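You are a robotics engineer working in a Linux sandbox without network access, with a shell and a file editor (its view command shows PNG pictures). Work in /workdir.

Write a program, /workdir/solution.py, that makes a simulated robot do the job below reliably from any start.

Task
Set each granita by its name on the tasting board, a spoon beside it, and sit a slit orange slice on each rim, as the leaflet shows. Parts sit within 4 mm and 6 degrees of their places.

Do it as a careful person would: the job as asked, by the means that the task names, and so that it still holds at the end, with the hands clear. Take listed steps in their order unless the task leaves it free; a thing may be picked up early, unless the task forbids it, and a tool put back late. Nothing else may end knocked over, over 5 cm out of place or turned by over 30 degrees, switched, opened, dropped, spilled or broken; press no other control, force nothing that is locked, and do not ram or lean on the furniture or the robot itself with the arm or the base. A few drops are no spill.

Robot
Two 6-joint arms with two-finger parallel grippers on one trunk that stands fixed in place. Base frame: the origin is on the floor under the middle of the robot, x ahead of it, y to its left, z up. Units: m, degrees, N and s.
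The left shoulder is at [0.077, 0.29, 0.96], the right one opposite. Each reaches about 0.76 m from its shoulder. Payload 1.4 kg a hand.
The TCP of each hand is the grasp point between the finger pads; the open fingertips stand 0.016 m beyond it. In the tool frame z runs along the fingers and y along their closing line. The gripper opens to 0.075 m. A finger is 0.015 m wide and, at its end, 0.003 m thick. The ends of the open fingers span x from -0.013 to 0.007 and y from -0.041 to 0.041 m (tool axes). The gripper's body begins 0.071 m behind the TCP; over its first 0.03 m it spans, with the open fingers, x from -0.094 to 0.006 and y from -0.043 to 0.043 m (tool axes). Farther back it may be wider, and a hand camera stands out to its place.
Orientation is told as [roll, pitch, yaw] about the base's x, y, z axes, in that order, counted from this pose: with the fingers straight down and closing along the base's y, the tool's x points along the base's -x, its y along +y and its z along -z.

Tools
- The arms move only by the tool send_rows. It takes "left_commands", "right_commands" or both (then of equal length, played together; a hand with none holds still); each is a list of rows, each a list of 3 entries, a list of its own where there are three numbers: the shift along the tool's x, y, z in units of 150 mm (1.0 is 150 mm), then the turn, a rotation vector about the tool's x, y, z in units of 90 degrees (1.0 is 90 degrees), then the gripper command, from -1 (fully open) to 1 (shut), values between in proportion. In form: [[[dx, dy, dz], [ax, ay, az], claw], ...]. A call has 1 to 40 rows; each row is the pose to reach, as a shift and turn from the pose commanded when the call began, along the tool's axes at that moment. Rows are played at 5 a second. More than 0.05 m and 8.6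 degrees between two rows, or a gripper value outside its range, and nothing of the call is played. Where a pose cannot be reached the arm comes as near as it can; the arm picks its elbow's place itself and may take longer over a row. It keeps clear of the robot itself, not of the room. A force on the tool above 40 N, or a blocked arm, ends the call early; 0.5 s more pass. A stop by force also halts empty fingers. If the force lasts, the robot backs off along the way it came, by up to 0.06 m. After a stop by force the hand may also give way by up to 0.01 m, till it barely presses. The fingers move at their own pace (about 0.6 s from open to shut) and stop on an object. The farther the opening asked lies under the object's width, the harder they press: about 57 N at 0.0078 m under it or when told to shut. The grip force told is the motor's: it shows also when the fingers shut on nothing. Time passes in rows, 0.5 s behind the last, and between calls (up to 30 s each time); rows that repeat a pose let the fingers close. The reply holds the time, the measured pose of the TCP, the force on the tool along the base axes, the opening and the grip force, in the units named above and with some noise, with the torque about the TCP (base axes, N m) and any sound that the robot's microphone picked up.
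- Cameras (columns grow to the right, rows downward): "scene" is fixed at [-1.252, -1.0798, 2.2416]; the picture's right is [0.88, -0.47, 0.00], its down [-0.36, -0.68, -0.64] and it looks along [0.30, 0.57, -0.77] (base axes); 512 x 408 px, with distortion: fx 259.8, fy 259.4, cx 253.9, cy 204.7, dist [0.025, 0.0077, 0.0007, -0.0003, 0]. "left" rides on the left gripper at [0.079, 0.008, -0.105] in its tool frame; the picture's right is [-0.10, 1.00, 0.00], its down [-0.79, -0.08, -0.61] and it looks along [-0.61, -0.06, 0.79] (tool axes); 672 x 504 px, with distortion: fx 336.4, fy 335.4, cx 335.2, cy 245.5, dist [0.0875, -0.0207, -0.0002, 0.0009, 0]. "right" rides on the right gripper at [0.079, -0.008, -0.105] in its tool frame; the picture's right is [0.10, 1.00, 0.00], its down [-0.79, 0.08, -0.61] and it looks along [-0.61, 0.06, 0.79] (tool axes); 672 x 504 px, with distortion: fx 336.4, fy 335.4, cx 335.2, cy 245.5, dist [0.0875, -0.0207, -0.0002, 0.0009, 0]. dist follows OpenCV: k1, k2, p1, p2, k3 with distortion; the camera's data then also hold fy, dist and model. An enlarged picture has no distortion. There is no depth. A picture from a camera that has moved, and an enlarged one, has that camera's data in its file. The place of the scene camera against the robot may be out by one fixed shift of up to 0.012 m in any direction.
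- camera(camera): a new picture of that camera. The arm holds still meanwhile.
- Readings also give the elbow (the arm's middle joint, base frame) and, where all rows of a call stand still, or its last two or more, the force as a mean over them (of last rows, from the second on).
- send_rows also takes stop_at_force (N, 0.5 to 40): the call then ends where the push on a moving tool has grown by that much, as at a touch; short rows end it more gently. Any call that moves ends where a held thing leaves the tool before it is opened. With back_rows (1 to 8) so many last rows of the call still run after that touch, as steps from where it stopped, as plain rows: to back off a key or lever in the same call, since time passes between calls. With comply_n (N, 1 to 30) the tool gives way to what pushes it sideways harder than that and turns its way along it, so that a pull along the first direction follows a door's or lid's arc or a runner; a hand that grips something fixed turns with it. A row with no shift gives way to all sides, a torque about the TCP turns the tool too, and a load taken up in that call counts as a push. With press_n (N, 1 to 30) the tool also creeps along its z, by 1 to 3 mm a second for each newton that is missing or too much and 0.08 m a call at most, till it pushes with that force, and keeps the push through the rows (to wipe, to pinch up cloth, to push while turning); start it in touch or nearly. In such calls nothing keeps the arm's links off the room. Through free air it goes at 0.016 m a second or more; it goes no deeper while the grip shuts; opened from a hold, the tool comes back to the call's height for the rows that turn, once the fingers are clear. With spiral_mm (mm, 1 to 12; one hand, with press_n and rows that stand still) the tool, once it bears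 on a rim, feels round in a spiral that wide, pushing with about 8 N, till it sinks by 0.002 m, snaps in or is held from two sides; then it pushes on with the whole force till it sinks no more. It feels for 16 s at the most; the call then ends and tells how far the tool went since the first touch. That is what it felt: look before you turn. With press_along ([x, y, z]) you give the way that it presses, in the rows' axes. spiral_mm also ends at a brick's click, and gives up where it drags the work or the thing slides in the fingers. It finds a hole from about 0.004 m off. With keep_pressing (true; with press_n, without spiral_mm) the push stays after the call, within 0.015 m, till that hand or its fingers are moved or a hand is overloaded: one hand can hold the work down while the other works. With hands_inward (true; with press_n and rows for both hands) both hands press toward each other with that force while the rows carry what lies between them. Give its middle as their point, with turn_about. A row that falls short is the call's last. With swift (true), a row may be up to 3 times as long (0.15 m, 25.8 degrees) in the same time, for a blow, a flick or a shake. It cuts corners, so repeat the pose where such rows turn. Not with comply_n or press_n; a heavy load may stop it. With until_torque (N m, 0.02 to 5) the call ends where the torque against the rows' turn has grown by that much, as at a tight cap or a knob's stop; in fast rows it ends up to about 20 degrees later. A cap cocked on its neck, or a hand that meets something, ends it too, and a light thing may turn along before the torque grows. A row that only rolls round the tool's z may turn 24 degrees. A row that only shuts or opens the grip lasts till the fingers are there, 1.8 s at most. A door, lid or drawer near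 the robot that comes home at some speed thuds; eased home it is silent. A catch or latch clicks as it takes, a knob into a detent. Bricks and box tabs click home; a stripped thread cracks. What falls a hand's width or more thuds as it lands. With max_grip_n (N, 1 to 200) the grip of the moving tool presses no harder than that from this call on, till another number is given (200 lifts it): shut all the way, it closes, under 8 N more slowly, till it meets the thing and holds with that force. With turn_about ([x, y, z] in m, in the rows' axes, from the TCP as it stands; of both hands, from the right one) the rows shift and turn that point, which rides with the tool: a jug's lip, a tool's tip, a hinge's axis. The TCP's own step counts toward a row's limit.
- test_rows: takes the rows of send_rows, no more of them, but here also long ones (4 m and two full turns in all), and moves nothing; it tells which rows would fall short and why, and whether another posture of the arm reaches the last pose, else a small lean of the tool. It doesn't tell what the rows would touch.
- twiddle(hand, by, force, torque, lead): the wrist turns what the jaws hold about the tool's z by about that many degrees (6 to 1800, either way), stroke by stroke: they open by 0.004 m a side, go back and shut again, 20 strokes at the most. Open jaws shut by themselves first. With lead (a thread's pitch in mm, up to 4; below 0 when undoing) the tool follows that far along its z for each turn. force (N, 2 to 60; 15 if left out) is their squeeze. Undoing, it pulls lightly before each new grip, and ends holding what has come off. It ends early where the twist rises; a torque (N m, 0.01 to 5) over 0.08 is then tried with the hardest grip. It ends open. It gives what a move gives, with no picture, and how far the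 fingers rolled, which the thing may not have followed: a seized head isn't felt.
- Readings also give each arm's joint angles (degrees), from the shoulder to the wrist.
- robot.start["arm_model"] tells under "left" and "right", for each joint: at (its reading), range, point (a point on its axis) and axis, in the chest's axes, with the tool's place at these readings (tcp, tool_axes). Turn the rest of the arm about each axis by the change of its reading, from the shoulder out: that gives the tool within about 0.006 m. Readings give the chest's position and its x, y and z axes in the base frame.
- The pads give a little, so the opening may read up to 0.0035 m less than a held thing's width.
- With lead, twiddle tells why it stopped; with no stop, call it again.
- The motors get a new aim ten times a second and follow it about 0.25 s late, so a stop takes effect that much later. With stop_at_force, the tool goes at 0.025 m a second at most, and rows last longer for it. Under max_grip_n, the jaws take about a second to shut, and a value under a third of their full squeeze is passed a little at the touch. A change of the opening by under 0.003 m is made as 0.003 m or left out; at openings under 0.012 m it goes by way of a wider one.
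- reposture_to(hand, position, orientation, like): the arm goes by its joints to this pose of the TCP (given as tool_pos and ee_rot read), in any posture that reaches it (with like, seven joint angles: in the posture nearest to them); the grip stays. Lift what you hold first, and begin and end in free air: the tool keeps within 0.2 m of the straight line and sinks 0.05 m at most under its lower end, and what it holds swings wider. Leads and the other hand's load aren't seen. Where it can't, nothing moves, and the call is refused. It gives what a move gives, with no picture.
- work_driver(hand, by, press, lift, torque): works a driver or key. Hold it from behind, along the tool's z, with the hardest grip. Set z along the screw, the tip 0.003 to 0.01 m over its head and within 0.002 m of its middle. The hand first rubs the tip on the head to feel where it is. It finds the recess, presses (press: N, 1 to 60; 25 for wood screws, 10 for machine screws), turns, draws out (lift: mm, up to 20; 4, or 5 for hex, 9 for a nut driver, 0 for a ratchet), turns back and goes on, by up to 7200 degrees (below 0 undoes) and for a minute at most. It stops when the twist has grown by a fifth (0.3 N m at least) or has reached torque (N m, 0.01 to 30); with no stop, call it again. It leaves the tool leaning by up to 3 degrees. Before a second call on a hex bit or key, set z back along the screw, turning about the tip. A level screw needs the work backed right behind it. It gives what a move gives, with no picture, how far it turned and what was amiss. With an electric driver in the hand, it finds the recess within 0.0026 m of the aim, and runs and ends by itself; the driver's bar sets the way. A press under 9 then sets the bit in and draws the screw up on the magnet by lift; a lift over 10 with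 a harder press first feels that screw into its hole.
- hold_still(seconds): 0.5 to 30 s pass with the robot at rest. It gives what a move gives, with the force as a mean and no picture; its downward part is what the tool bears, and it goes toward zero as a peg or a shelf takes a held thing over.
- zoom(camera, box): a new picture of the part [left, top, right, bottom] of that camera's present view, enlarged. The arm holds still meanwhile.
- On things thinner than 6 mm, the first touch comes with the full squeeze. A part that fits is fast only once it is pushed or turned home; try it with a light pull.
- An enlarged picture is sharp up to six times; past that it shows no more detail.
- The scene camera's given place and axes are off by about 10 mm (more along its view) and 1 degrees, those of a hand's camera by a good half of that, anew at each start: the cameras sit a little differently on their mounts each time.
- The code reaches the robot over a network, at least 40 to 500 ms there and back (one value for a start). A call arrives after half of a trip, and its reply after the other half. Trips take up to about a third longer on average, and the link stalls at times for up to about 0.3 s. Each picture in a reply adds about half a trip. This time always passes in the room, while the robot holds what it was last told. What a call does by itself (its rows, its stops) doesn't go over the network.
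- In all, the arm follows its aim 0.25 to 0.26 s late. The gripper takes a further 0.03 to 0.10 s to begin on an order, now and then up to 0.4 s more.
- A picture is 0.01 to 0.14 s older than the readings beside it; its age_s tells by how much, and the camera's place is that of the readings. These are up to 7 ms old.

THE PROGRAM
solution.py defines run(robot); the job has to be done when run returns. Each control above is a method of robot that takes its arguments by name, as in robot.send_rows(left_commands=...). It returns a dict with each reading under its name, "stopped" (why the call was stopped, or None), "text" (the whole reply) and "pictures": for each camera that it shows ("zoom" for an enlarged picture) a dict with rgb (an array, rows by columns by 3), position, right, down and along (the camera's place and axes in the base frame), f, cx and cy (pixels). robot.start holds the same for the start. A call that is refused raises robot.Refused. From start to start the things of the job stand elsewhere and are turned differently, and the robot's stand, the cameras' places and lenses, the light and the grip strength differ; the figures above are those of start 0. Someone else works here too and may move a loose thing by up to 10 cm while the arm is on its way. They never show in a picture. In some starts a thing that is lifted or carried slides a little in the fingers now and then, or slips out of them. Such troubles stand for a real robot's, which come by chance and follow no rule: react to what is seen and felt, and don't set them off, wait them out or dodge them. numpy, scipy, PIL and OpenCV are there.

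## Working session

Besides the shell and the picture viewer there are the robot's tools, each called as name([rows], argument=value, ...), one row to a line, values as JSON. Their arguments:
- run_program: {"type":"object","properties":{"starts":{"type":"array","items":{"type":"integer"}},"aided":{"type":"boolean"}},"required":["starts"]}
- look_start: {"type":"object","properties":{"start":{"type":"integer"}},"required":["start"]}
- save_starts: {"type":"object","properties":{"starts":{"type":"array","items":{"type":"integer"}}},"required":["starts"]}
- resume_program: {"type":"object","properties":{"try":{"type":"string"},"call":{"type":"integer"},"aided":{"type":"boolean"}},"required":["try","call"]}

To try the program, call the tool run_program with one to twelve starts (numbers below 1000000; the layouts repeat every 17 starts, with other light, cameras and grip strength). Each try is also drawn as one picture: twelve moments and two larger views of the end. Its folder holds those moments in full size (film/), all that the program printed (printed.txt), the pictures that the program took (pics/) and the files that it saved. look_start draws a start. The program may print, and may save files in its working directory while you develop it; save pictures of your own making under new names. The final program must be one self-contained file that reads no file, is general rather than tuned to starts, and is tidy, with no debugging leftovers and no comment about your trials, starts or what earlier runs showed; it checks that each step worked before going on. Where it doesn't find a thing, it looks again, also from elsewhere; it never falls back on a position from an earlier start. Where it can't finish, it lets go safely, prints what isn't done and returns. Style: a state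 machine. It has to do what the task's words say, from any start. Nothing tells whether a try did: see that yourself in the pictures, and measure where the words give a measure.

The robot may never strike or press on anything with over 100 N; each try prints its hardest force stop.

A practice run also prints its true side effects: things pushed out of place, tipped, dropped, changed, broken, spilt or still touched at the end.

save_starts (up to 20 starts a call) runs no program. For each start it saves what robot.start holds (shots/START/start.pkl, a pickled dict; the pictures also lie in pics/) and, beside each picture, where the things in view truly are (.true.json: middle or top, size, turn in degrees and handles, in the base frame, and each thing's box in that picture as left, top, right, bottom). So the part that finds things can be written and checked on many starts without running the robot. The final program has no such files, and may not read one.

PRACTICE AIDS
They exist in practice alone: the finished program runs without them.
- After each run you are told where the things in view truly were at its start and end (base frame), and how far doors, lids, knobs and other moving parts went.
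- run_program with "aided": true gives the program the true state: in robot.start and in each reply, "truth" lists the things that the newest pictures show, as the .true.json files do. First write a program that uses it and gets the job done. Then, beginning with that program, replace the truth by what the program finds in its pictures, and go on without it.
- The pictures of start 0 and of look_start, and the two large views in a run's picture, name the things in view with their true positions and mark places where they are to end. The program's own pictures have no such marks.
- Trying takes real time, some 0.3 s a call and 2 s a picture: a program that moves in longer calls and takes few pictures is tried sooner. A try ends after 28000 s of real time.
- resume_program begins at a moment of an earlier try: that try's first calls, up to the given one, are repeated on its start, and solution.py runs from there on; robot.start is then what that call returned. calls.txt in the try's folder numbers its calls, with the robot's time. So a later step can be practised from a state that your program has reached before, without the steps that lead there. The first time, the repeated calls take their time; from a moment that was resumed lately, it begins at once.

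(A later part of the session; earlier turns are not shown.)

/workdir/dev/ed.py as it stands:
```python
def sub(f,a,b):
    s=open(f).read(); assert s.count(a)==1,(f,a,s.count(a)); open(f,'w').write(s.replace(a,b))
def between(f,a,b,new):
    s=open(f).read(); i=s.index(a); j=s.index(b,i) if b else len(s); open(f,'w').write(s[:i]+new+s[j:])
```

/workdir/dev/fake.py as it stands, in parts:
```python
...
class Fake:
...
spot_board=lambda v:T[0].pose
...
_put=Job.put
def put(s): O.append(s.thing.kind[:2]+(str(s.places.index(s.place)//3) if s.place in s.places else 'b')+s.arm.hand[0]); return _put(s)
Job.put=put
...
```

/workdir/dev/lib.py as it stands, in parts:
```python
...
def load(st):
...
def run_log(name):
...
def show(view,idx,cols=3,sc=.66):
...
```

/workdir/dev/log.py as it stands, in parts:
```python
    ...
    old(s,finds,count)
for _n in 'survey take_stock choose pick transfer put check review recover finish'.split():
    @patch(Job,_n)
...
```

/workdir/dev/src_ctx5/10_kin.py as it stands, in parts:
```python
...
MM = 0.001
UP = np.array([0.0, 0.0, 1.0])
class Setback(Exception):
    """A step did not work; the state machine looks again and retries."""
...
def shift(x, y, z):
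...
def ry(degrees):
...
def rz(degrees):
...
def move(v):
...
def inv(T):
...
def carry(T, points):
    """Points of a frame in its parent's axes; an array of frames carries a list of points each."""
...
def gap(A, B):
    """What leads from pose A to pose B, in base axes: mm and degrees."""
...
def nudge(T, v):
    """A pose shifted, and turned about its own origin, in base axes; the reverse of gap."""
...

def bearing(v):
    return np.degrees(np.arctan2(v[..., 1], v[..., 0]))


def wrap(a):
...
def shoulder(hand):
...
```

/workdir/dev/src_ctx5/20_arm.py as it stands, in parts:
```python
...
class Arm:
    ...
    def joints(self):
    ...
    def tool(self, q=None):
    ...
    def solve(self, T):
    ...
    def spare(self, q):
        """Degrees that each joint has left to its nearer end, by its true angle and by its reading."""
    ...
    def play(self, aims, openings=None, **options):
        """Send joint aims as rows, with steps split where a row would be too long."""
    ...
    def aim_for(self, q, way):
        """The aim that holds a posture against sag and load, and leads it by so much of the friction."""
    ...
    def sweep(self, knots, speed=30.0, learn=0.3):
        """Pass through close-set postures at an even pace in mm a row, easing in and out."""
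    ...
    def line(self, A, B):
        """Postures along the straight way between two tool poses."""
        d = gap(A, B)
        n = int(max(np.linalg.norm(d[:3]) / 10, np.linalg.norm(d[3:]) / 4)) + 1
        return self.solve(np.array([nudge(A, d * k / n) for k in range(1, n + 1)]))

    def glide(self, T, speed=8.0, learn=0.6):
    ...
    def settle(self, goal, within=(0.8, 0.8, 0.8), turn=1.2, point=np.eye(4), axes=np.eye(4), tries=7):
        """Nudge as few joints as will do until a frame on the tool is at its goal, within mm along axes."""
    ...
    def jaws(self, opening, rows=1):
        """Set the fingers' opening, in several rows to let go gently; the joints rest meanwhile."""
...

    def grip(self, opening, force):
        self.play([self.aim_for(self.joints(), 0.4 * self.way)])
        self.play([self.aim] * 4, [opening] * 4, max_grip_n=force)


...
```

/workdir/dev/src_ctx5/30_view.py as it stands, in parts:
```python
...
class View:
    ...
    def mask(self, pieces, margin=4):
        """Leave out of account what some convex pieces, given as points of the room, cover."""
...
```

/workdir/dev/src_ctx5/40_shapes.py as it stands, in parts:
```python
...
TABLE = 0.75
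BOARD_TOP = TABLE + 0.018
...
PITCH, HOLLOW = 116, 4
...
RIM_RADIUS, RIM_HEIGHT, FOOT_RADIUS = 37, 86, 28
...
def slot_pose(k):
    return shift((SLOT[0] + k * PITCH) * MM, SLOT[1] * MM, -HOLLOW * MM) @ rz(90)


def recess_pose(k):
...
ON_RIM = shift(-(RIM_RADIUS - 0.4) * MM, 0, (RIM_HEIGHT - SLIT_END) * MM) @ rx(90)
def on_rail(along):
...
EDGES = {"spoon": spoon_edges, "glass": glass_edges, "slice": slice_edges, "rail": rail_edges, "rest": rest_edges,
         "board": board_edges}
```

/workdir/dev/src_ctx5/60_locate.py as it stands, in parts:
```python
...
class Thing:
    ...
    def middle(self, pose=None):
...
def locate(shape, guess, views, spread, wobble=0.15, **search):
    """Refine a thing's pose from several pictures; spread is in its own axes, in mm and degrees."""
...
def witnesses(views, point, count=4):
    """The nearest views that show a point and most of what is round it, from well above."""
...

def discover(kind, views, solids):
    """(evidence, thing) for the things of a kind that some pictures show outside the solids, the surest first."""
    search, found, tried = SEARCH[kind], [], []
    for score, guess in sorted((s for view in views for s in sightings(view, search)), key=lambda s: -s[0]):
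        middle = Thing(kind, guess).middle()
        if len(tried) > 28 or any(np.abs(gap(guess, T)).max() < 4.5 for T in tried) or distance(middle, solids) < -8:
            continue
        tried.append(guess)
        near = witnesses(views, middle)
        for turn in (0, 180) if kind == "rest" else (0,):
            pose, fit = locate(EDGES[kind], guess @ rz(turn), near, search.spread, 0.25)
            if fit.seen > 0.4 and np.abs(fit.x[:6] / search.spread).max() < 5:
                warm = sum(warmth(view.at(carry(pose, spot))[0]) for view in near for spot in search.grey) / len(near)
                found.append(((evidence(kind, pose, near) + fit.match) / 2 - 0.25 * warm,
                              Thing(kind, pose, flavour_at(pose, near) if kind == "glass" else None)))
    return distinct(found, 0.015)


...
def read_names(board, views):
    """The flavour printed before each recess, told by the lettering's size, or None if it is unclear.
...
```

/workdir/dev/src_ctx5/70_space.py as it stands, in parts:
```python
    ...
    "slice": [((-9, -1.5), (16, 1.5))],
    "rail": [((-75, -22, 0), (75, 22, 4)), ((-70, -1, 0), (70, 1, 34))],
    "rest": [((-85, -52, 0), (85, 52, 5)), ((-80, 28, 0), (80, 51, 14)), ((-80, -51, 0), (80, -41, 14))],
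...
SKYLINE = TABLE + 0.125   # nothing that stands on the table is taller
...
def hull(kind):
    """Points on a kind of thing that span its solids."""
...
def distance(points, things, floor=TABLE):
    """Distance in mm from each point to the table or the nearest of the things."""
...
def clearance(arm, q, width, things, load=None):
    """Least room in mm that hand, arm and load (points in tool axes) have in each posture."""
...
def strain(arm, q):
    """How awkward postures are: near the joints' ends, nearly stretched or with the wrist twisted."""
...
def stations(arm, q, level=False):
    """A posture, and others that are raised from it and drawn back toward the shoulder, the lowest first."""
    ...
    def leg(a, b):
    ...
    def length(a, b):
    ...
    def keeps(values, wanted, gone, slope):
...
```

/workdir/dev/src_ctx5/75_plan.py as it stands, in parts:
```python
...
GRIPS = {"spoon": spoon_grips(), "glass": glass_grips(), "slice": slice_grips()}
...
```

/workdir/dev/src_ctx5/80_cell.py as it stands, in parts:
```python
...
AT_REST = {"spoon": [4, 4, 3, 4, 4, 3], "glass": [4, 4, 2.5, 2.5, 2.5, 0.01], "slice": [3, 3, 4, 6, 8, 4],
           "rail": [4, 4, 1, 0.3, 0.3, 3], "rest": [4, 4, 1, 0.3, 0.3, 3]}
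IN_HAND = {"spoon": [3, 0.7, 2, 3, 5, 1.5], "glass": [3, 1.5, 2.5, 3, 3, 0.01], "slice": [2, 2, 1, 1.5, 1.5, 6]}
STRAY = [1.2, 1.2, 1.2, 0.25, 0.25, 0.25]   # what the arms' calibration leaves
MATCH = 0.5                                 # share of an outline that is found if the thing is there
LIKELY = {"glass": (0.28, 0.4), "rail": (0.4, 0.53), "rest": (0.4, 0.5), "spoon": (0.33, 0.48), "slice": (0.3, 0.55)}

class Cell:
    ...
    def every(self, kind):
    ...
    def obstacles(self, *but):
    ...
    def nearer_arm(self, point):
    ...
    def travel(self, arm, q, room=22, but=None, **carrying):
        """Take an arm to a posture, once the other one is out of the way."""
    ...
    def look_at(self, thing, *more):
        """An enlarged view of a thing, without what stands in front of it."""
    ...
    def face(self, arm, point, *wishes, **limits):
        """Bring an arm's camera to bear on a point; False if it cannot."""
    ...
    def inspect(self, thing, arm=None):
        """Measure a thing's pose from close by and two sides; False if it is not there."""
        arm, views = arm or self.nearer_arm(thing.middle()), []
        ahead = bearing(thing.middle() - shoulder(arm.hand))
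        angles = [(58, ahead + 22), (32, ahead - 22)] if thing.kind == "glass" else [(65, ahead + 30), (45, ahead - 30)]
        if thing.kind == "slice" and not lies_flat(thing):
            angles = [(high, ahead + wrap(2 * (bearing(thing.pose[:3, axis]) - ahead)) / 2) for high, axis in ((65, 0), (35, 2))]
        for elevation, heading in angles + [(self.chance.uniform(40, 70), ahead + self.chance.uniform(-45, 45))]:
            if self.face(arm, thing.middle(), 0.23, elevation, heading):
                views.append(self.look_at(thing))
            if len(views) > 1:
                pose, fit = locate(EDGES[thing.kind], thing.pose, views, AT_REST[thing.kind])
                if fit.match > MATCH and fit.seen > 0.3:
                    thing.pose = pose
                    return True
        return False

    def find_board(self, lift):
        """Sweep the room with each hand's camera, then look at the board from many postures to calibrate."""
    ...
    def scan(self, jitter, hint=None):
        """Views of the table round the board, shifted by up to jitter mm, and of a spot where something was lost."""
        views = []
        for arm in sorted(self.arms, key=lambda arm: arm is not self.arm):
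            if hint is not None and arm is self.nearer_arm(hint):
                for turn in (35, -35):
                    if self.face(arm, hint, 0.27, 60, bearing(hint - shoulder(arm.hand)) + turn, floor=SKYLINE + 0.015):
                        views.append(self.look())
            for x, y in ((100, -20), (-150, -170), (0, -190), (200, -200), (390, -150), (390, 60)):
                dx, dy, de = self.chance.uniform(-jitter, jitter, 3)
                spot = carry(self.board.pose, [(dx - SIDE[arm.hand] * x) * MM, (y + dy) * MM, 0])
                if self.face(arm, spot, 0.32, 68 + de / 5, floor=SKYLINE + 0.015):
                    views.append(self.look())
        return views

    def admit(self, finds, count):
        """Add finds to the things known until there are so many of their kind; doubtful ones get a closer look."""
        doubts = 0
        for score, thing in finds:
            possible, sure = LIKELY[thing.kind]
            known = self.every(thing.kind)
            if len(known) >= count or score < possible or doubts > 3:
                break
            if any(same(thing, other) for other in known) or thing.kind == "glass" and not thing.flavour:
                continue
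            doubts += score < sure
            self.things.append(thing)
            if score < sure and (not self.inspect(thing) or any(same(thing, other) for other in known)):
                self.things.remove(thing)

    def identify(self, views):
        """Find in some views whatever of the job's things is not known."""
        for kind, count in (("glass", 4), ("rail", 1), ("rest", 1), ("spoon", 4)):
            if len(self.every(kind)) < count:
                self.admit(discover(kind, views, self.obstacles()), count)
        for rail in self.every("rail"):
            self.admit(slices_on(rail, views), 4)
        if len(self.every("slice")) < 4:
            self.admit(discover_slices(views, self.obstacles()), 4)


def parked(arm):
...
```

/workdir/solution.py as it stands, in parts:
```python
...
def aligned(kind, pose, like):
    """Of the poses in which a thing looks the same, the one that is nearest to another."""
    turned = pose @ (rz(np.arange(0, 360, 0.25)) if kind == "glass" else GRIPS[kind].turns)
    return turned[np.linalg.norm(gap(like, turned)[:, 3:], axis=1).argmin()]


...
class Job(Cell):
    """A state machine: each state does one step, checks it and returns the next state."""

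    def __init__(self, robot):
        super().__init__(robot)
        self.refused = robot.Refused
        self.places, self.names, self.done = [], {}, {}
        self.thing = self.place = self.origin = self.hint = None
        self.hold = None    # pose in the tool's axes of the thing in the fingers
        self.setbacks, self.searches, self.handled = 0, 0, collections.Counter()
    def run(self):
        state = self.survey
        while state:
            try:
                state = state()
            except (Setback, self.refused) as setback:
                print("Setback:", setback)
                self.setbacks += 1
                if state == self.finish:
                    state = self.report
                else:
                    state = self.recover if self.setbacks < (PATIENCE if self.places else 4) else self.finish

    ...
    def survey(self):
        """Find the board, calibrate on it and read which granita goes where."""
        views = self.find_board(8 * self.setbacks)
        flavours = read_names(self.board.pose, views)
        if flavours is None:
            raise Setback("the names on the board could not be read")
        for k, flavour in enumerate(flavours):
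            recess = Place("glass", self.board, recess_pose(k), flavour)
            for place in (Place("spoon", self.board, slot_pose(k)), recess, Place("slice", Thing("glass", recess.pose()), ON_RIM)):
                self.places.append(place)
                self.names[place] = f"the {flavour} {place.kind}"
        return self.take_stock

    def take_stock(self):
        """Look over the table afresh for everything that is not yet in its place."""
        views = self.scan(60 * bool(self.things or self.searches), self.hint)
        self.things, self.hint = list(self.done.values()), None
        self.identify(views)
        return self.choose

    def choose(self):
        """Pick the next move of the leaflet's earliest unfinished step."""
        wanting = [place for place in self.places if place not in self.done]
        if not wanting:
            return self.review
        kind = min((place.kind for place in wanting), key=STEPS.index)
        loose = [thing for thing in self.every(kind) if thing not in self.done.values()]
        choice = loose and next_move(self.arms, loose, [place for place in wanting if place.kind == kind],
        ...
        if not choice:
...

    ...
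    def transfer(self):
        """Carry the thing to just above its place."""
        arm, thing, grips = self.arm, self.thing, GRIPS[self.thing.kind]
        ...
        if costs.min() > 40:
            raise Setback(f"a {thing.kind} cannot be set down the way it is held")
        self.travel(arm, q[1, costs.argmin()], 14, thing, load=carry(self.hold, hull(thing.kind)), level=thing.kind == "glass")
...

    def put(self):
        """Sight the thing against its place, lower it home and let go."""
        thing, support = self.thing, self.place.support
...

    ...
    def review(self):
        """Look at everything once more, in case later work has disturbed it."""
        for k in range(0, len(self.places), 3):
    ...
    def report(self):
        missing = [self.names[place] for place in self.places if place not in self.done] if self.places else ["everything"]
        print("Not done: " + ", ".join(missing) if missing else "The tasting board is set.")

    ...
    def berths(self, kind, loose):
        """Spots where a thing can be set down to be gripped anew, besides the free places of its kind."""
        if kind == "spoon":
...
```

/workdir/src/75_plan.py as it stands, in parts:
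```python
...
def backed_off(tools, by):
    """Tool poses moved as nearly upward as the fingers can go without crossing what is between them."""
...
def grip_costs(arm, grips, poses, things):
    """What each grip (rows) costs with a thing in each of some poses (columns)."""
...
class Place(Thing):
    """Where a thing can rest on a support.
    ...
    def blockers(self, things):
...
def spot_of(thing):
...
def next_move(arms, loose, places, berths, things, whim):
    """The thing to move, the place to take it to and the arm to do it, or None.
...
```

```bash
cd /workdir && grep -h "grip w" runs/015*/log.txt runs/014*/log.txt | sort | uniq -c | sort -k3 | awk '{print $3,$4}' | head -40 | tr '\n' ';'
cat > src/85_hands.py <<'E'


# ---------------------------------------------------------------- handling things

class Hands(Cell):
    """Taking hold of a thing, steering it and letting it go."""

    def __init__(self, robot):
        super().__init__(robot)
        self.held, self.hold = None, None    # the thing between the fingers, and its pose in the tool's axes

    def widest(self, arm, thing, tool):
        """How far the fingers can open round a thing without crowding others."""
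        openings = GRIPS[thing.kind].opening + np.array([6, 4, 2, 0]) * MM
        rooms = np.array([clearance(arm, arm.solve(tool[None]), opening, self.obstacles(thing))[0] for opening in openings])
        return openings[-1] if thing.kind == "glass" else openings[np.argmax(rooms >= min(2, rooms[-1] - 0.2))]

    def edge(self, tool, distances, tries=7):
        """Move the open fingers along their way to or from a grip, keeping them centred on the thing."""
        axes = np.eye(4)
        axes[:3, 1], axes[:3, 2] = tool[:3, 1], backed_off(tool, 1)[:3, 3] - tool[:3, 3]
        axes[:3, 0] = np.cross(axes[:3, 1], axes[:3, 2])
        for far in distances:
            self.arm.glide(backed_off(tool, far))
            self.arm.settle(backed_off(tool, far), (2, 0.9, 3) if far else (1, 0.8, 0.9), axes=axes, tries=tries)

    def grasp(self, arm, thing, grip, force):
        """Close an arm's fingers on a thing, after a last look at it on the way in."""
        far = GRIPS[thing.kind].approach
        arm.jaws(self.widest(arm, thing, thing.pose @ grip))
        self.travel(arm, arm.solve(backed_off(thing.pose @ grip, far)))
        self.edge(thing.pose @ grip, [0.8 * far])
        pose, fit = locate(EDGES[thing.kind], thing.pose, [self.look_at(thing)], STRAY)
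        if fit.seen > 0.3:
            if fit.match < MATCH[thing.kind] - 0.1:
                raise Setback(f"a {thing.kind} is not where it was seen")
            thing.pose = pose
        self.held, self.hold = thing, inv(grip)
        self.edge(thing.pose @ grip, [0.4 * far, 0])
        self.hold = inv(arm.tool()) @ thing.pose
        arm.grip(force)
        if not arm.holds():
            raise Setback(f"the fingers missed a {thing.kind}")

    def steer(self, pose, within, point=np.eye(4), **options):
        """Move the held thing until a frame on it is at a pose, within so many mm; returns what is left of the way."""
        self.arm.glide(pose @ inv(self.hold @ point))
        self.arm.settle(pose, within, point=self.hold @ point, **options)
        return gap(self.arm.tool() @ self.hold @ point, pose)

    def look_in_hand(self, *more):
        """Measure how the thing sits in the fingers; returns the view, with the thing left out of account."""
        arm, thing = self.arm, self.held
        thing.pose = arm.tool() @ self.hold
        if not arm.holds():
            raise Setback(f"a {thing.kind} has left the fingers")
        view = self.look_at(thing, *more)
        fits = [locate(EDGES[thing.kind], arm.tool() @ self.hold, [view], np.multiply(IN_HAND[thing.kind], slack))
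                for slack in (1, 2.5)]
        pose, fit = fits[int(fits[1][1].match > fits[0][1].match + 0.06)]
        if fit.match < MATCH[thing.kind] - 0.17 and fit.seen > 0.3:
            raise Setback(f"a {thing.kind} is not seen in the fingers")
        thing.pose, self.hold = pose, inv(arm.tool()) @ pose
        return view.mask([carry(pose, hull(thing.kind))] * (thing.kind != "spoon"))

    def lay(self, end):
        self.steer(shift(0, 0, 0.005) @ end, (0.8, 0.8, 1.5))
        self.arm.glide(shift(0, 0, 0.0005) @ end @ inv(self.hold), learn=0)

    def seat(self, end):
        """The recess is barely wider than the foot, so its near edge is dipped in and drawn to the wall first."""
        toe, dip = shift(-FOOT_RADIUS * MM, 0, 0), ry(-6)
        self.steer(end @ toe @ shift(0.003, 0, 0.008) @ dip, (1.2, 0.5, 1.5), toe, axes=end)
        self.steer(end @ toe @ shift(0.003, 0, 0.001) @ dip, (1.5, 0.6, 1.0), toe, axes=end, tries=5)
        self.steer(end @ toe @ shift(-0.002, 0, 0.001) @ dip, (1.6, 1.0, 1.2), toe, axes=end, tries=3)
        self.arm.weight /= 3
        self.arm.glide(end @ toe @ shift(-0.002, 0, 0) @ inv(self.hold @ toe), learn=0)

    def hang(self, end):
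        """Lower the slit over the rim; where it does not go on, try again a little to either side."""
        for aside in (0, 2.5, -2.5, 5, -5):
            over = end @ shift(aside * MM, 0, 0)
            self.steer(shift(0, 0, 0.0215) @ over, (0.6, 1.2, 1), axes=end)
            if self.steer(shift(0, 0, 0.012) @ over, (2, 2, 2), axes=end, tries=2)[2] > -4:
                self.steer(shift(0, 0, 0.005) @ over, (1.5, 1.5, 1), axes=end, tries=3)
                self.arm.glide(shift(0, 0, 0.0005) @ over @ inv(self.hold), learn=0)
                return
        raise Setback("a slice does not go onto the rim")

    def let_go(self):
        arm, thing, far = self.arm, self.held, GRIPS[self.held.kind].approach
        arm.weight, self.held, self.hold = 0.0, None, None
        arm.jaws(self.widest(arm, thing, arm.tool()), 3)
        arm.sag = np.clip(arm.sag, -0.3, 0.1)
        self.edge(arm.tool(), [0.4 * far], tries=2)
        arm.glide(backed_off(arm.tool(), 0.6 * far))

    def clear_hand(self):
        """If the fingers hold something, lower it till it is nearly down; then open them."""
        if self.held:
            drops = shift(0, 0, -np.arange(0, 0.2, 0.002)) @ self.arm.tool()
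            q = self.arm.solve(drops)
            room = clearance(self.arm, q, self.arm.width, self.obstacles(self.held), carry(self.hold, hull(self.held.kind)))
            try:
                if self.arm.holds():
                    self.arm.glide(drops[np.argmax((room < 0) | (self.arm.spare(q).min(axis=1) < 1))])
            finally:
                self.held.pose = self.arm.tool() @ self.hold
                self.let_go()
E
cat > src/90_job.py <<'E'


# ---------------------------------------------------------------- the job

STEPS = ("spoon", "glass", "slice")    # in the leaflet's order
TOLERANCE = np.array([4.0, 6.0])       # mm, degrees
SWINGS = (0, -60, -45, -30, -15, 15, 22, 30, 37, 45, 52, 60, 68)    # where on a rim a slice may be hung at first
PATIENCE = 16                          # setbacks before giving up


def aligned(kind, pose, like):
    """Of the poses in which a thing looks the same, the one that is nearest to another."""
    turned = pose @ (rz(np.arange(0, 360, 0.25)) if kind == "glass" else GRIPS[kind].turns)
    return turned[np.linalg.norm(gap(like, turned)[:, 3:], axis=1).argmin()]


def misfit(pose, place):
    """The shares of the tolerance that a pose uses up, in position and in angle."""
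    return np.linalg.norm(gap(place.pose, aligned(place.kind, pose, place.pose)).reshape(2, 3), axis=1) / TOLERANCE


def swung(pose, axis, angle):
    return axis @ rz(angle) @ inv(axis) @ pose


class Job(Hands):
    """A state machine: each state does one step, checks it and returns the next state."""

    def __init__(self, robot):
        super().__init__(robot)
        self.refused = robot.Refused
        self.places, self.names, self.done = [], {}, {}
        self.thing = self.place = self.origin = self.end = self.hint = None
        self.swing = 0.0    # by how much a glass is to be turned
        self.setbacks = 0   # in all
        self.stumbles = 0   # setbacks since the last grasp
        self.attempts = 0   # grasps since something was last ticked off
        self.searches = 0   # fruitless looks round since then

    def run(self):
        state = self.survey
        while state:
            try:
                state = state()
            except (Setback, self.refused) as setback:
                print("Setback:", setback)
                self.setbacks, self.stumbles = self.setbacks + 1, self.stumbles + 1
                if state == self.finish:
                    state = self.report
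                else:
                    state = self.recover if self.setbacks < (PATIENCE if self.places else 4) else self.finish

    # ------------------------------------------------------------ states

    def survey(self):
        """Find the board, calibrate on it and read which granita goes where."""
        views = self.find_board(8 * self.setbacks)
        flavours = read_names(self.board.pose, views)
        if flavours is None:
            raise Setback("the names on the board could not be read")
        for k, flavour in enumerate(flavours):
            recess = Place("glass", self.board, recess_pose(k), flavour)
            for place in (Place("spoon", self.board, slot_pose(k)), recess, Place("slice", recess, ON_RIM, swings=SWINGS)):
                self.places.append(place)
                self.names[place] = f"the {flavour} {place.kind}"
        return self.take_stock

    def take_stock(self):
        """Look over the table afresh for everything that is not yet in its place."""
        views = self.scan(60 * bool(self.things or self.searches), self.hint)
        if self.board_has_moved(views):
            self.done.clear()
        self.things, self.hint = list(self.done.values()), None
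        self.identify(views)
        return self.choose

    def choose(self):
        """Pick the next move of the leaflet's earliest unfinished step."""
        wanting = [place for place in self.places if place not in self.done]
        if not wanting:
            return self.review
        if self.attempts > 12 or self.searches > 4:
            return self.finish
        kind = min((place.kind for place in wanting), key=STEPS.index)
        places = [place for place in wanting if place.kind == kind]
        loose = [thing for thing in self.every(kind) if thing not in self.done.values()]
        for self.thing, self.place in itertools.product(loose, places):
            if self.sits(self.thing.pose) or self.swing_home():
                return self.check
        for berths in ([], self.berths(kind, loose)) if loose else ():
            choice = next_move(self.arms, loose, places, berths, self.obstacles(), self.whim)
            if choice:
                self.thing, self.place, arm = choice
                self.measure(arm)
                return self.pick
        for self.thing, self.place in itertools.product(loose, places):
            if kind == "slice" and self.place.blockers([self.thing]):
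                self.swing = self.chance.uniform(40, 65) - bearing(-carry(inv(self.place.support.pose), self.thing.middle()))
                return self.turn
        self.searches += 1
        return self.take_stock

    def pick(self):
        """Take hold of the chosen thing with a grip that also suits its place."""
        thing, grips, others = self.thing, GRIPS[self.thing.kind], self.obstacles(self.thing)
        costs = grip_costs(self.arm, grips, thing.pose @ grips.turns, others)
        costs += (self.place.costs(self.arm, others) + self.whim(thing))[:, None]
        self.attempts, self.stumbles = self.attempts + 1, 0
        if not np.isfinite(costs.min()):
            return self.choose
        grip, turn = np.unravel_index(costs.argmin(), costs.shape)
        thing.pose = thing.pose @ grips.turns[turn]
        self.origin = spot_of(thing)
        self.grasp(self.arm, thing, grips.poses[grip], grips.force)
        return self.lift

    def lift(self):
        """Raise the thing clear of what it is on, and measure how it sits in the fingers."""
        arm, thing, grips = self.arm, self.thing, GRIPS[self.thing.kind]
        arm.weight, arm.load_at = grips.weight, move(thing.middle(self.hold))
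        start = arm.tool() @ self.hold
        if not self.stumbles or distance(carry(start, hull(thing.kind)), self.obstacles(thing)).min() < 8:
            for share in (0.3, 0.6, 1) if thing.kind == "slice" else (1,):
                self.steer(shift(0, 0, share * grips.lift) @ start, (1.5, 1.5, 2.5) if share < 1 else (3, 3, 3), tries=3)
        self.look_in_hand()
        return self.transfer

    def transfer(self):
        """Carry the thing to just above its place."""
        arm, thing, grips = self.arm, self.thing, GRIPS[self.thing.kind]
        ends, costs = self.place.ends()
        q = arm.solve(np.array([ends, shift(0, 0, grips.lift) @ ends]) @ inv(self.hold))
        room = clearance(arm, q[0], grips.opening, self.obstacles(thing))
        costs = costs + strain(arm, q).max(axis=0) + 3 * np.exp(-room / 2)
        if costs.min() > 45:
            raise Setback(f"a {thing.kind} cannot be set down the way it is held")
        self.end = ends[costs.argmin()]
        self.travel(arm, q[1, costs.argmin()], 14, thing, load=carry(self.hold, hull(thing.kind)), level=thing.kind == "glass")
        return self.put

    def put(self):
        """Sight the thing against its place, lower it home and let go."""
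        thing, support, end = self.thing, self.place.support, self.end
        above = shift(0, 0, 0.027 if thing.kind == "slice" else 0.014)
        for _ in range(3):
            self.steer(above @ end, (1.5, 1.5, 2))
            if support.kind in EDGES:
                pose, fit = locate(EDGES[support.kind], support.pose, [self.look_in_hand(support)], STRAY)
                if fit.match < MATCH[support.kind] - 0.15 and fit.seen > 0.2:
                    raise Setback(f"the {support.kind} is not where it was seen")
                end = pose @ inv(support.pose) @ self.end
            else:
                self.look_in_hand()
            if np.abs(gap(thing.pose, above @ end)).max() < 5:
                break
        {"spoon": self.lay, "glass": self.seat, "slice": self.hang}[thing.kind](end)
        thing.pose = self.end
        self.let_go()
        return self.check

    def turn(self):
        """Turn a glass in its recess, and with it the slice on its rim."""
        glass, grips, shares = self.done[self.place.support], GRIPS["glass"], np.linspace(0, 1, 4)
        others = self.obstacles(glass, self.thing)
        costs = np.max([[grip_costs(arm, grips, glass.pose @ grips.turns @ rz(angle),
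                                    others + [Thing("garnish", swung(self.thing.pose, glass.pose, angle))])
                         + 2 * (arm is not self.arm) + self.whim(glass)[:, None] for arm in self.arms]
                        for angle in shares * np.clip(self.swing, -70, 70)], axis=0)
        self.attempts += 1
        if not np.isfinite(costs.min()):
            raise Setback("a glass cannot be turned")
        arm, grip, turn = np.unravel_index(costs.argmin(), costs.shape)
        glass.pose = self.place.support.pose @ grips.turns[turn]
        self.grasp(self.arms[arm], glass, grips.poses[grip], 10)
        way = self.arm.tool() @ self.hold @ rz(np.linspace(0, np.clip(self.swing, -70, 70), 20))
        self.arm.sweep(self.arm.solve(way[1:] @ inv(self.hold)), 14)
        self.arm.settle(way[-1] @ inv(self.hold), (0.8, 0.8, 2), 0.8, tries=4)
        self.thing.pose, glass.pose = way[-1] @ inv(way[0]) @ self.thing.pose, self.place.support.pose
        self.let_go()
        return self.check

    def check(self):
        """Measure the thing, and tick it off if it sits at its own place."""
        self.measure(None)
        if self.sits(self.thing.pose):
            self.done[self.place], self.thing.pose = self.thing, self.place.pose
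            self.attempts = self.searches = 0
            return self.choose
        self.swing = self.swing_home()
        return self.turn if self.swing and self.attempts <= 12 else self.choose

    def review(self):
        """Look at everything once more, in case later work has disturbed it."""
        for k in range(0, len(self.places), 3):
            spoon, glass, slice_ = setting = [self.done[place] for place in self.places[k:k + 3]]
            views = []
            for turn in (20, -15):
                if self.face(self.nearer_arm(glass.middle()), glass.middle(), 0.27, 55, bearing(spoon.pose[:3, 0]) + turn):
                    views.append(self.look_at(glass, spoon, slice_))
            for place, thing in zip(self.places[k:], setting):
                pose, fit = locate(EDGES[thing.kind], thing.pose, views, np.divide(AT_REST[thing.kind], 2))
                if fit.match < MATCH[thing.kind] or misfit(pose, place).max() > 0.9:
                    if not self.inspect(thing) or misfit(thing.pose, place).max() > 0.95:
                        del self.done[place]
        self.setbacks += 1
        return self.choose if len(self.done) < len(self.places) and self.setbacks < PATIENCE else self.finish

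    def recover(self):
        """After a setback: go on with what is still held, or put it back; else clear the hand and look again."""
        if not self.places:
            return self.survey
        if self.held and self.held is self.thing and self.arm.holds() and self.stumbles < 4:
            self.place = self.place if self.stumbles < 3 else self.origin
            return self.lift
        if self.held:
            self.hint = self.held.middle(self.arm.tool() @ self.hold) * [1, 1, 0] + BOARD_TOP * UP
        self.clear_hand()
        return self.take_stock

    def finish(self):
        if self.places:
            self.clear_hand()
            self.travel(self.arm, parked(self.arm))
        return self.report

    def report(self):
        missing = [self.names[place] for place in self.places if place not in self.done] if self.places else ["everything"]
        print("Not done: " + ", ".join(missing) if missing else "The tasting board is set.")

    # ------------------------------------------------------------ helpers of the states

    def measure(self, arm):
        if not self.inspect(self.thing, arm):
            self.hint = self.thing.middle()
            raise Setback(f"a {self.thing.kind} is not where it was expected")

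    def sits(self, pose):
        """Whether the thing in question is at its own place in this pose; the more tries, the less margin is kept."""
        return (self.place in self.places and self.place.flavour == self.thing.flavour
                and misfit(pose, self.place).max() < min(0.95, 0.68 + 0.04 * self.attempts))

    def swing_home(self):
        """The angle by which to turn a glass so that the slice on it comes to its place, or 0 if none will do."""
        if self.thing.kind != "slice" or not self.place.blockers([self.thing]):
            return 0.0
        angles = np.arange(-180, 180, 0.5)
        poses = swung(self.thing.pose, self.place.support.pose, angles)
        best = np.argmin([np.linalg.norm(misfit(pose, self.place)) for pose in poses])
        return angles[best] * self.sits(poses[best])

    def berths(self, kind, loose):
        """Spots where a thing can be set down to be gripped anew, besides the free places of its kind."""
        rests = self.every("rest")
        if kind == "spoon":
            across = [shift(x * MM, 0, 0.015) @ rz(90) for x in range(-60, 61, 30)]
            along = [shift(0, -0.0065, 0.006) @ rz(yaw) for yaw in (-20, 20, 160, 200)]
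            flat = [spot_of(thing) for thing in loose if thing.pose[2, 3] < TABLE + 0.004]
            return ([Place(kind, rest, local) for rest in rests for local in across + along]
                    + [Place(kind, spot.support, spot.local @ rz(yaw)) for spot in flat for yaw in range(60, 360, 60)])
        if kind == "glass":
            return [Place(kind, rest, shift(x * MM, -0.0065, 0.005)) for rest in rests for x in (-45, 45)]
        return [Place(kind, rail, on_rail(along)) for rail in self.every("rail") for along in (-55, 0, 55)]

    def whim(self, thing):
        """Random costs for the grips, so that a thing that keeps failing is not taken the same way again."""
        return self.chance.uniform(0, 0.7 * max(0, self.attempts - 2), len(GRIPS[thing.kind].costs))


def run(robot):
    Job(robot).run()
E
cat > t.py <<'E'
exec(open('dev/ed.py').read())
sub('src/20_arm.py','''    def grip(self, opening, force):
        self.play([self.aim_for(self.joints(), 0.4 * self.way)])
        self.play([self.aim] * 4, [opening] * 4, max_grip_n=force)
''','''    def grip(self, force):
        self.play([self.aim_for(self.joints(), 0.4 * self.way)])
        self.play([self.aim] * 4, [0.0] * 4, max_grip_n=force)

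    def holds(self):
        return self.opening == 0 and self.width > 0.0009 and self.squeeze > 0.8
''')
sub('src/20_arm.py','''        """Postures along the straight way between two tool poses."""
        d = gap(A, B)
        n = int(max(np.linalg.norm(d[:3]) / 10, np.linalg.norm(d[3:]) / 4)) + 1
        return self.solve(np.array([nudge(A, d * k / n) for k in range(1, n + 1)]))
''','''        """Postures along the direct way between two tool poses, which curves round the shoulder."""
        axis = move(shoulder(self.hand))
        round_by = wrap(bearing((inv(axis) @ B)[:3, 3]) - bearing((inv(axis) @ A)[:3, 3]))
        d, rest = gap(A, B), gap(A, swung(B, axis, -round_by))
        shares = np.linspace(0, 1, int(max(np.linalg.norm(d[:3]) / 10, np.linalg.norm(d[3:]) / 4)) + 2)[1:]
        return self.solve(swung(np.array([nudge(A, rest * share) for share in shares]), axis, round_by * shares))
''')
sub('src/90_job.py','''def swung(pose, axis, angle):
    return axis @ rz(angle) @ inv(axis) @ pose


''','')
sub('src/10_kin.py','''def bearing(v):''','''def swung(T, axis, degrees):
    """A pose turned about another frame's z."""
    return axis @ rz(degrees) @ inv(axis) @ T


def bearing(v):''')
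sub('src/40_shapes.py','SLOT[1] * MM, -HOLLOW * MM) @ rz(90)','SLOT[1] * MM, (1.4 - HOLLOW) * MM) @ rz(90)')
sub('src/70_space.py','''    "rail": [((-75''','''    "garnish": [((-9, -7), (20, 7))],
    "rail": [((-75''')
sub('src/80_cell.py','''MATCH = 0.5                                 # share of an outline that is found if the thing is there
''','''# The share of its outline that is found if a thing is there, and the scores that make a find possible and sure.
MATCH = {"spoon": 0.5, "glass": 0.48, "slice": 0.42, "rail": 0.5, "rest": 0.5, "board": 0.55}
''')
sub('src/80_cell.py','fit.match > MATCH and','fit.match > MATCH[thing.kind] and')
sub('src/80_cell.py','''((100, -20), (-150, -170), (0, -190), (200, -200), (390, -150), (390, 60)):''','''((100, -20), (-150, -170), (0, -190), (200, -200), (380, -170), (460, -30), (380, 160)):''')
sub('src/80_cell.py','''    def admit(self, finds, count):''','''    def board_has_moved(self, views):
        """Check the board's pose in some views, and follow it if it has been moved."""
        def fitted(guess, spread):
            return locate(board_edges, guess, witnesses(views, guess[:3, 3]), spread)

        rough = spot_board(views) if fitted(self.board.pose, STRAY)[1].match < MATCH["board"] else None
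        if rough is not None:
            self.board.pose = fitted(rough, [5, 5, 0.01, 0.01, 0.01, 1])[0]
        return rough is not None

    def admit(self, finds, count):''')
sub('src/80_cell.py','''        for kind, count in (("glass", 4), ("rail", 1), ("rest", 1), ("spoon", 4)):
            if len(self.every(kind)) < count:
                self.admit(discover(kind, views, self.obstacles()), count)
''','''        centre = carry(self.board.pose, [0, -0.2, 0])
        for kind, count, radius in (("glass", 4, 0.75), ("rail", 1, 0.45), ("rest", 1, 0.45), ("spoon", 4, 0.6)):
            if len(self.every(kind)) < count:
                self.admit(discover(kind, views, self.obstacles(), centre, radius), count)
''')
sub('src/60_locate.py','''def discover(kind, views, solids):
    """(evidence, thing) for the things of a kind that some pictures show outside the solids, the surest first."""''','''def discover(kind, views, solids, centre, radius):
    """(evidence, thing) for the things of a kind that are seen in a circle, outside the solids; the surest first."""''')
sub('src/60_locate.py','''        if len(tried) > 28 or any(np.abs(gap(guess, T)).max() < 4.5 for T in tried) or distance(middle, solids) < -8:
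''','''        if (len(tried) > 28 or np.linalg.norm(middle - centre) > radius or distance(middle, solids) < -8
                or any(np.abs(gap(guess, T)).max() < 4.5 for T in tried)):
''')
sub('dev/log.py',"pick transfer put check","pick lift transfer put turn check")
sub('dev/fake.py',"+s.arm.hand[0]); return _put(s)","+s.arm.hand[0]+('%d'%round(bearing(-carry(inv(s.place.support.pose),s.end[:3,3]))) if s.thing.kind=='slice' else '')+'/%d'%np.degrees(np.arccos(-s.arm.tool()[2,2]))); return _put(s)")
E
python3 t.py; python3 - <<'E'
exec(open('/workdir/dev/lib.py').read())
LAY=pickle.load(open('dev/layouts.pkl','rb'))
for st in (0,9,11,12):
    T=[Thing(*t) for t in LAY[st]]; R=[t for t in T if t.kind=='rest'][0].pose
    print([( (inv(R)@t.pose)[:3,3]/MM, int(bearing((inv(R)@t.pose)[:3,0]))) for t in T if t.kind=='spoon'])
print([t[2] for t in LAY[1] if t[0]=='glass'])
E
time python3 dev/fake.py 0 1
```

```text
w0.0 f44.7;w0.0 f45.5;w0.0 f6.9;w0.0 f8.9;w1.5 f29.3;w1.7 f26.8;w2.0 f6.4;w2.0 f7.2;w2.0 f7.5;w2.0 f7.9;w2.1 f6.1;w2.1 f6.6;w2.2 f6.0;w2.6 f1.8;w2.9 f2.5;w22.0 f3.4;w27.0 f3.6;w27.0 f6.0;w27.4 f0.4;w27.4 f5.7;w28.6 f0.1;w29.0 f1.3;w29.0 f1.5;w29.1 f1.5;w29.2 f0.9;w29.2 f1.1;w29.2 f1.2;w29.2 f1.9;w29.2 f2.8;w29.3 f0.2;w29.3 f1.3;w29.3 f1.6;w29.4 f0.9;w29.4 f1.0;w29.5 f0.5;w29.5 f0.9;w29.5 f1.1;w29.7 f1.2;w3.6 f29.0;w3.8 f24.0;[(array([-59.3,  -0.2,  14. ]), 90), (array([-19.1,   0. ,  14. ]), 90), (array([20.1,  0.1, 14. ]), 90), (array([60.3,  0.3, 14. ]), 90)]
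[(array([-79.77, -12.73,   9.  ]), -65), (array([-20.1,   0.1,  14. ]), 90), (array([20.1, -0.1, 14. ]), 90), (array([60.4 ,  0.69, 14.  ]), 90)]
[(array([-87.07, -28.06,   5.  ]), -102), (array([-20.02,   0.3 ,  14.  ]), 90), (array([19.99,  0.7 , 14.  ]), 90), (array([60.03,  0.1 , 14.  ]), 90)]
[(array([-60.01,  -0.05,  14.  ]), 90), (array([-20.01,   0.65,  14.  ]), 90), (array([20.  ,  0.35, 14.  ]), 90), (array([152.54,  27.67,   0.  ]), -84)]
['passion fruit', 'raspberry', 'mint', 'coffee']
The tasting board is set.
0 sp0l/41 sp1r/35 sp2r/29 sp3r/29 gl1l/54 gl0r/64 gl2r/54 gl3r/75 sl0l30/47 sl1l22/59 sl2l37/63 sl3r45/43 calls 469 rows 4248 pics 140 27s
Setback: the right arm has no free way
Setback: the right arm has no free way
Setback: the right arm has no free way
Setback: the right arm has no free way
Setback: the right arm has no free way
Setback: the right arm has no free way
Setback: the right arm has no free way
Setback: the right arm has no free way
Setback: the right arm has no free way
Setback: the right arm has no free way
Setback: the right arm has no free way
Setback: the right arm has no free way
Setback: the right arm has no free way
Setback: the right arm has no free way
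Setback: the right arm has no free way
Setback: the right arm has no free way
Not done: the passion fruit glass, the passion fruit slice, the raspberry glass, the raspberry slice, the mint glass, the mint slice, the coffee slice
1 noview sp0l/41 sp1r/0 sp2r/0 sp3r/12 glbr/35 glbr/35 glbr/35 gl3l/59 glbr/35 glbr/35 calls 322 rows 2722 pics 124 132s
real	2m39.238s
user	2m38.612s
sys	0m0.580s
```

```bash
cd /workdir && cat > t.py <<'E'
import sys; A=sys.argv[1:]; sys.argv[1:]=[]
exec(open('dev/fake.py').read())
_r=route
def route(arm,goal,things,room,load=None,level=False):
    try: return _r(arm,goal,things,room,load,level)
    except Setback:
        s=arm.joints(); print(O,arm.hand,s,goal,arm.tool(s)[:3,3],arm.tool(goal)[:3,3],level)
        S,G=stations(arm,s,level),stations(arm,goal,level); print(len(S),len(G))
        for a in S[::2]:
          for b in G[::3]:
            k=np.vstack([s]+[arm.line(arm.tool(x),arm.tool(y)) for x,y in((s,a),(a,b),(b,goal))])
            print(arm.tool(a)[:3,3],arm.tool(b)[:3,3],arm.spare(k).min(0).astype(int),{t.kind:int(c) for t in things for c in [clearance(arm,k,arm.width,[t],load).min()] if c<14})
        sys.exit()
st=int(A[0]);T=[Thing(*t) for t in LAY[st]];O=[];r=Fake(st);j=Job(r);r.arms={a.hand:a for a in j.arms};STEPS=('glass','spoon','slice');print([(t.flavour,t.pose[:3,3]) for t in T if t.kind=='glass']);j.run()
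E
python3 t.py 1
```

```text
[('passion fruit', array([ 0.1 , -0.5 ,  0.75])), ('raspberry', array([0.73, 0.01, 0.75])), ('mint', array([ 0.35, -0.56,  0.75])), ('coffee', array([0.67, 0.13, 0.75]))]
['noview'] right [-55.62 -13.24 146.88  31.29 -31.64 -54.59] [25.98 57.62 47.05 40.25 -3.28  2.33] [ 0.13 -0.51  0.86] [ 0.6  -0.05  0.88] True
9 10
[ 0.13 -0.51  0.86] [ 0.6  -0.05  0.88] [84 60 27 47 56 63] {'leaflet': -87, 'glass': -7}
[ 0.13 -0.51  0.86] [ 0.59 -0.05  0.91] [84 60 25 42 56 63] {'leaflet': -80, 'glass': -12}
[ 0.13 -0.51  0.86] [ 0.58 -0.06  0.96] [84 60 22 35 56 63] {'leaflet': -68, 'glass': -9}
[ 0.13 -0.51  0.86] [ 0.5  -0.09  1.01] [84 60 27 40 56 63] {'leaflet': -20, 'glass': 10}
[ 0.11 -0.44  0.87] [ 0.6  -0.05  0.88] [84 55 21 39 54 54] {'robot': -41, 'leaflet': -67, 'glass': -1}
[ 0.11 -0.44  0.87] [ 0.59 -0.05  0.91] [84 55 21 39 54 54] {'robot': -41, 'leaflet': -58, 'glass': 4}
[ 0.11 -0.44  0.87] [ 0.58 -0.06  0.96] [84 55 21 35 54 54] {'robot': -41, 'leaflet': -45, 'glass': 13}
[ 0.11 -0.44  0.87] [ 0.5  -0.09  1.01] [84 55 21 39 54 54] {'robot': -41, 'leaflet': 4}
[ 0.11 -0.44  0.89] [ 0.6  -0.05  0.88] [84 53 25 33 54 54] {'robot': -34, 'leaflet': -66, 'glass': 0}
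[ 0.11 -0.44  0.89] [ 0.59 -0.05  0.91] [84 53 25 33 54 54] {'robot': -34, 'leaflet': -57, 'glass': 8}
[ 0.11 -0.44  0.89] [ 0.58 -0.06  0.96] [84 53 22 33 54 54] {'robot': -34, 'leaflet': -44, 'glass': 13}
[ 0.11 -0.44  0.89] [ 0.5  -0.09  1.01] [84 53 25 33 54 54] {'robot': -34, 'leaflet': 5}
[ 0.13 -0.49  0.94] [ 0.6  -0.05  0.88] [84 60 27 31 55 61] {'robot': 7, 'leaflet': -76, 'glass': 0}
[ 0.13 -0.49  0.94] [ 0.59 -0.05  0.91] [84 60 25 31 55 61] {'robot': 7, 'leaflet': -67, 'glass': 4}
[ 0.13 -0.49  0.94] [ 0.58 -0.06  0.96] [84 60 22 31 55 61] {'robot': 7, 'leaflet': -54}
[ 0.13 -0.49  0.94] [ 0.5  -0.09  1.01] [84 60 27 31 55 61] {'robot': 7, 'leaflet': -5}
[ 0.12 -0.47  0.99] [ 0.6  -0.05  0.88] [84 58 27 16 55 58] {'robot': 0, 'leaflet': -67}
[ 0.12 -0.47  0.99] [ 0.59 -0.05  0.91] [84 58 25 16 55 58] {'robot': 0, 'leaflet': -58}
[ 0.12 -0.47  0.99] [ 0.58 -0.06  0.96] [84 58 22 16 55 58] {'robot': 0, 'leaflet': -45}
[ 0.12 -0.47  0.99] [ 0.5  -0.09  1.01] [84 58 27 16 55 58] {'robot': 0, 'leaflet': 3}
```

```bash
cd /workdir && cat > t2.py <<'E'
exec(open('dev/ed.py').read())
between('src/70_space.py','''    start = arm.joints()
    options = sorted(''','''    raise Setback(f"the {arm.hand} arm has no free way")''','''    def ways(detours):
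        for first, second in pairs:
            direct = leg(first, second)
            for via in stations(arm, direct[len(direct) // 2], level)[1:] if detours else [second]:
                yield np.vstack([start, leg(start, first), leg(first, via), leg(via, second), leg(second, goal)])

    start = arm.joints()
    pairs = sorted(itertools.product(stations(arm, start, level), stations(arm, goal, level)),
                   key=lambda pair: 1.2 * length(start, pair[0]) + length(*pair) + 1.2 * length(pair[1], goal))
    for high, detours, wanted in [(load is None, False, room), (False, False, room), (False, False, room / 2),
                                  (False, True, room), (False, True, room / 3)]:
        for knots in ways(detours):
            tips = arm.tool(knots)[:, :3, 3] / MM
            gone = np.r_[0, np.cumsum(np.linalg.norm(np.diff(tips, axis=0), axis=1))]
            if (keeps(arm.spare(knots).min(axis=1), 2, gone, 0) and np.abs(np.diff(knots, axis=0)).max() < 25
                    and keeps(tips[:, 2], high * SKYLINE / MM, gone, 0.5)
                    and keeps(clearance(arm, knots, arm.width, things, load), wanted, gone, 0.15)):
                return knots[1:]
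''')
E
python3 t2.py; (python3 dev/fake.py 1 3 5 7 9 11 13 15 > a.txt 2>&1 &  python3 dev/fake.py 2 4 6 8 10 12 14 16 > b.txt 2>&1; wait); uniq -c a.txt | grep -v "is set"; uniq -c b.txt | grep -v "is set"
```

```text
Still running in the background as job /tmp/bash_jobs.1000/7f0f1982cd04 (pid 5426).
```

```bash
cd /workdir && sleep 120; uniq -c a.txt | grep -v "is set"; uniq -c b.txt | grep -v "is set"
```

```text
      1 2 sp0r/53 sp1r/41 sp2r/29 sp3r/35 gl0r/69 gl2r/40 gl1l/44 gl3r/50 gl1l/45 sl1l30/47 sl0l30/43 sl2l22/63 sl3r52/39 calls 488 rows 4392 pics 147 26s
      1 4 sp0l/41 sp2r/29 sp1r/35 sp3r/29 gl2r/45 gl0r/64 gl3r/55 gl1l/54 sl0l30/47 sl1l22/59 sl2l37/63 sl3r45/43 calls 469 rows 4191 pics 140 25s
      1 6 sp3r/29 sp1r/41 sp0l/41 sp2r/35 gl0r/74 gl2r/39 gl3r/60 gl1l/49 sl0l30/47 sl1l30/51 sl2l30/63 sl3r52/43 calls 453 rows 4133 pics 140 25s
      1 8 sp1r/41 sp0l/41 sp2r/29 sp3r/35 gl0r/64 gl2r/40 gl3r/50 gl1l/54 sl0l30/47 sl1l30/55 sl2l45/63 sl3r45/48 calls 470 rows 4205 pics 140 24s
      1 10 sp0l/41 sp1l/53 sp2r/47 sp3r/41 gl2r/59 gl0l/69 gl2l/69 gl1l/54 gl3r/60 gl2r/59 sl0l45/51 sl1l30/63 sl2l37/63 sl3r68/56 calls 524 rows 4803 pics 154 22s
      1 12 sp0l/35 sp2r/29 sp3r/29 spbr/23 sp1r/41 gl0r/69 gl2r/40 gl3r/50 gl1l/44 sl3r-45/47 sl0l30/43 sl1l22/55 sl2l30/59 calls 492 rows 4394 pics 147 28s
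      1 14 sp2r/29 sp0r/41 sp1r/35 sp3r/29 gl0r/54 gl2r/74 gl3r/50 gl1l/59 sl0l22/51 sl1l22/59 sl2r60/39 sl3r37/47 calls 477 rows 4240 pics 140 24s
      1 16 sp0l/42 sp1r/41 sp2r/35 sp3r/35 gl0r/74 gl2r/40 gl3r/75 gl1l/49 sl1l22/55 sl0l30/43 sl2l30/59 sl3r52/43 calls 457 rows 4154 pics 140 25s
```

```bash
cd /workdir && kill -- -$(cat /tmp/bash_jobs.1000/7f0f1982cd04/pid); timeout 200 python3 t.py 1 | head -30
```

```text
[('passion fruit', array([ 0.1 , -0.5 ,  0.75])), ('raspberry', array([0.73, 0.01, 0.75])), ('mint', array([ 0.35, -0.56,  0.75])), ('coffee', array([0.67, 0.13, 0.75]))]
['noview', 'slow13', 'gl0r/34'] right [-47.66  10.87 125.9    8.39   0.92  -5.76] [  0.28  12.   120.31  12.68   4.27  -0.89] [ 0.32 -0.58  0.86] [ 0.46 -0.28  0.88] True
10 10
[ 0.32 -0.58  0.86] [ 0.46 -0.28  0.88] [ 92  98  49  75  83 112] {'leaflet': -68}
[ 0.32 -0.58  0.86] [ 0.45 -0.29  0.91] [ 92  94  49  67  83 112] {'leaflet': -63}
[ 0.32 -0.58  0.86] [ 0.43 -0.29  0.96] [ 92  88  49  57  83 112] {'leaflet': -61}
[ 0.32 -0.58  0.86] [ 0.35 -0.29  1.01] [ 92  69  48  42  83 112] {'leaflet': -43}
[ 0.27 -0.53  0.87] [ 0.46 -0.28  0.88] [ 92  82  35  75  83 112] {'leaflet': -22}
[ 0.27 -0.53  0.87] [ 0.45 -0.29  0.91] [ 92  82  35  67  83 112] {'leaflet': -18}
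[ 0.27 -0.53  0.87] [ 0.43 -0.29  0.96] [ 92  82  35  57  83 112] {'leaflet': -13}
[ 0.27 -0.53  0.87] [ 0.35 -0.29  1.01] [ 92  69  35  42  83 112] {'leaflet': -2}
[ 0.27 -0.53  0.89] [ 0.46 -0.28  0.88] [ 92  79  38  71  83 112] {'leaflet': -19}
[ 0.27 -0.53  0.89] [ 0.45 -0.29  0.91] [ 92  79  38  67  83 112] {'leaflet': -15}
[ 0.27 -0.53  0.89] [ 0.43 -0.29  0.96] [ 92  79  38  57  83 112] {'leaflet': -10}
[ 0.27 -0.53  0.89] [ 0.35 -0.29  1.01] [ 92  69  38  42  83 112] {'leaflet': 0}
[ 0.31 -0.56  0.94] [ 0.46 -0.28  0.88] [ 92  86  49  60  83 112] {'leaflet': -45}
[ 0.31 -0.56  0.94] [ 0.45 -0.29  0.91] [ 92  86  49  60  83 112] {'leaflet': -40}
[ 0.31 -0.56  0.94] [ 0.43 -0.29  0.96] [ 92  86  49  57  83 112] {'leaflet': -37}
[ 0.31 -0.56  0.94] [ 0.35 -0.29  1.01] [ 92  69  49  42  83 112] {'leaflet': -23}
[ 0.29 -0.55  0.99] [ 0.46 -0.28  0.88] [ 92  80  49  48  83 112] {'leaflet': -25}
[ 0.29 -0.55  0.99] [ 0.45 -0.29  0.91] [ 92  80  49  48  83 112] {'leaflet': -21}
[ 0.29 -0.55  0.99] [ 0.43 -0.29  0.96] [ 92  80  49  48  83 112] {'leaflet': -17}
[ 0.29 -0.55  0.99] [ 0.35 -0.29  1.01] [ 92  69  49  42  83 112] {'leaflet': -5}
```

```bash
cd /workdir && python3 - <<'E'
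exec(open('/workdir/dev/lib.py').read())
names=collections.Counter()
for st in (0,1,2,3,4,5,6,7,8,10):
    L,arms,view=run_log(f'015_start{st}'); tr=L['views'][-1]['truth'].values(); b=[t for t in tr if 'tasting board' in t['name']][0]; I=inv(move(b['centre'][:2]+[.768])@rz(b['yaw']))
    print(st,[(t['name'],*(carry(I,t['centre'])/MM).astype(int).tolist(),(np.array(t['size'])/MM).astype(int).tolist()) for t in tr if not any(n in t['name'] for n in('tasting','granita','slit','rail','rest'))])
L,arms,view=run_log('015_start1'); print([(i,o['hand'][0],o['tag'][:3]) for i,o in enumerate(L['views'][:36])])
show(view,[3,4,5,1,2,14],3,.7)
E
```

```text
Traceback (most recent call last):
  File "<stdin>", line 5, in <module>
KeyError: 'size'
```

View /workdir/m.png

```text
The path /workdir/m.png does not exist. Please provide a valid path.
```

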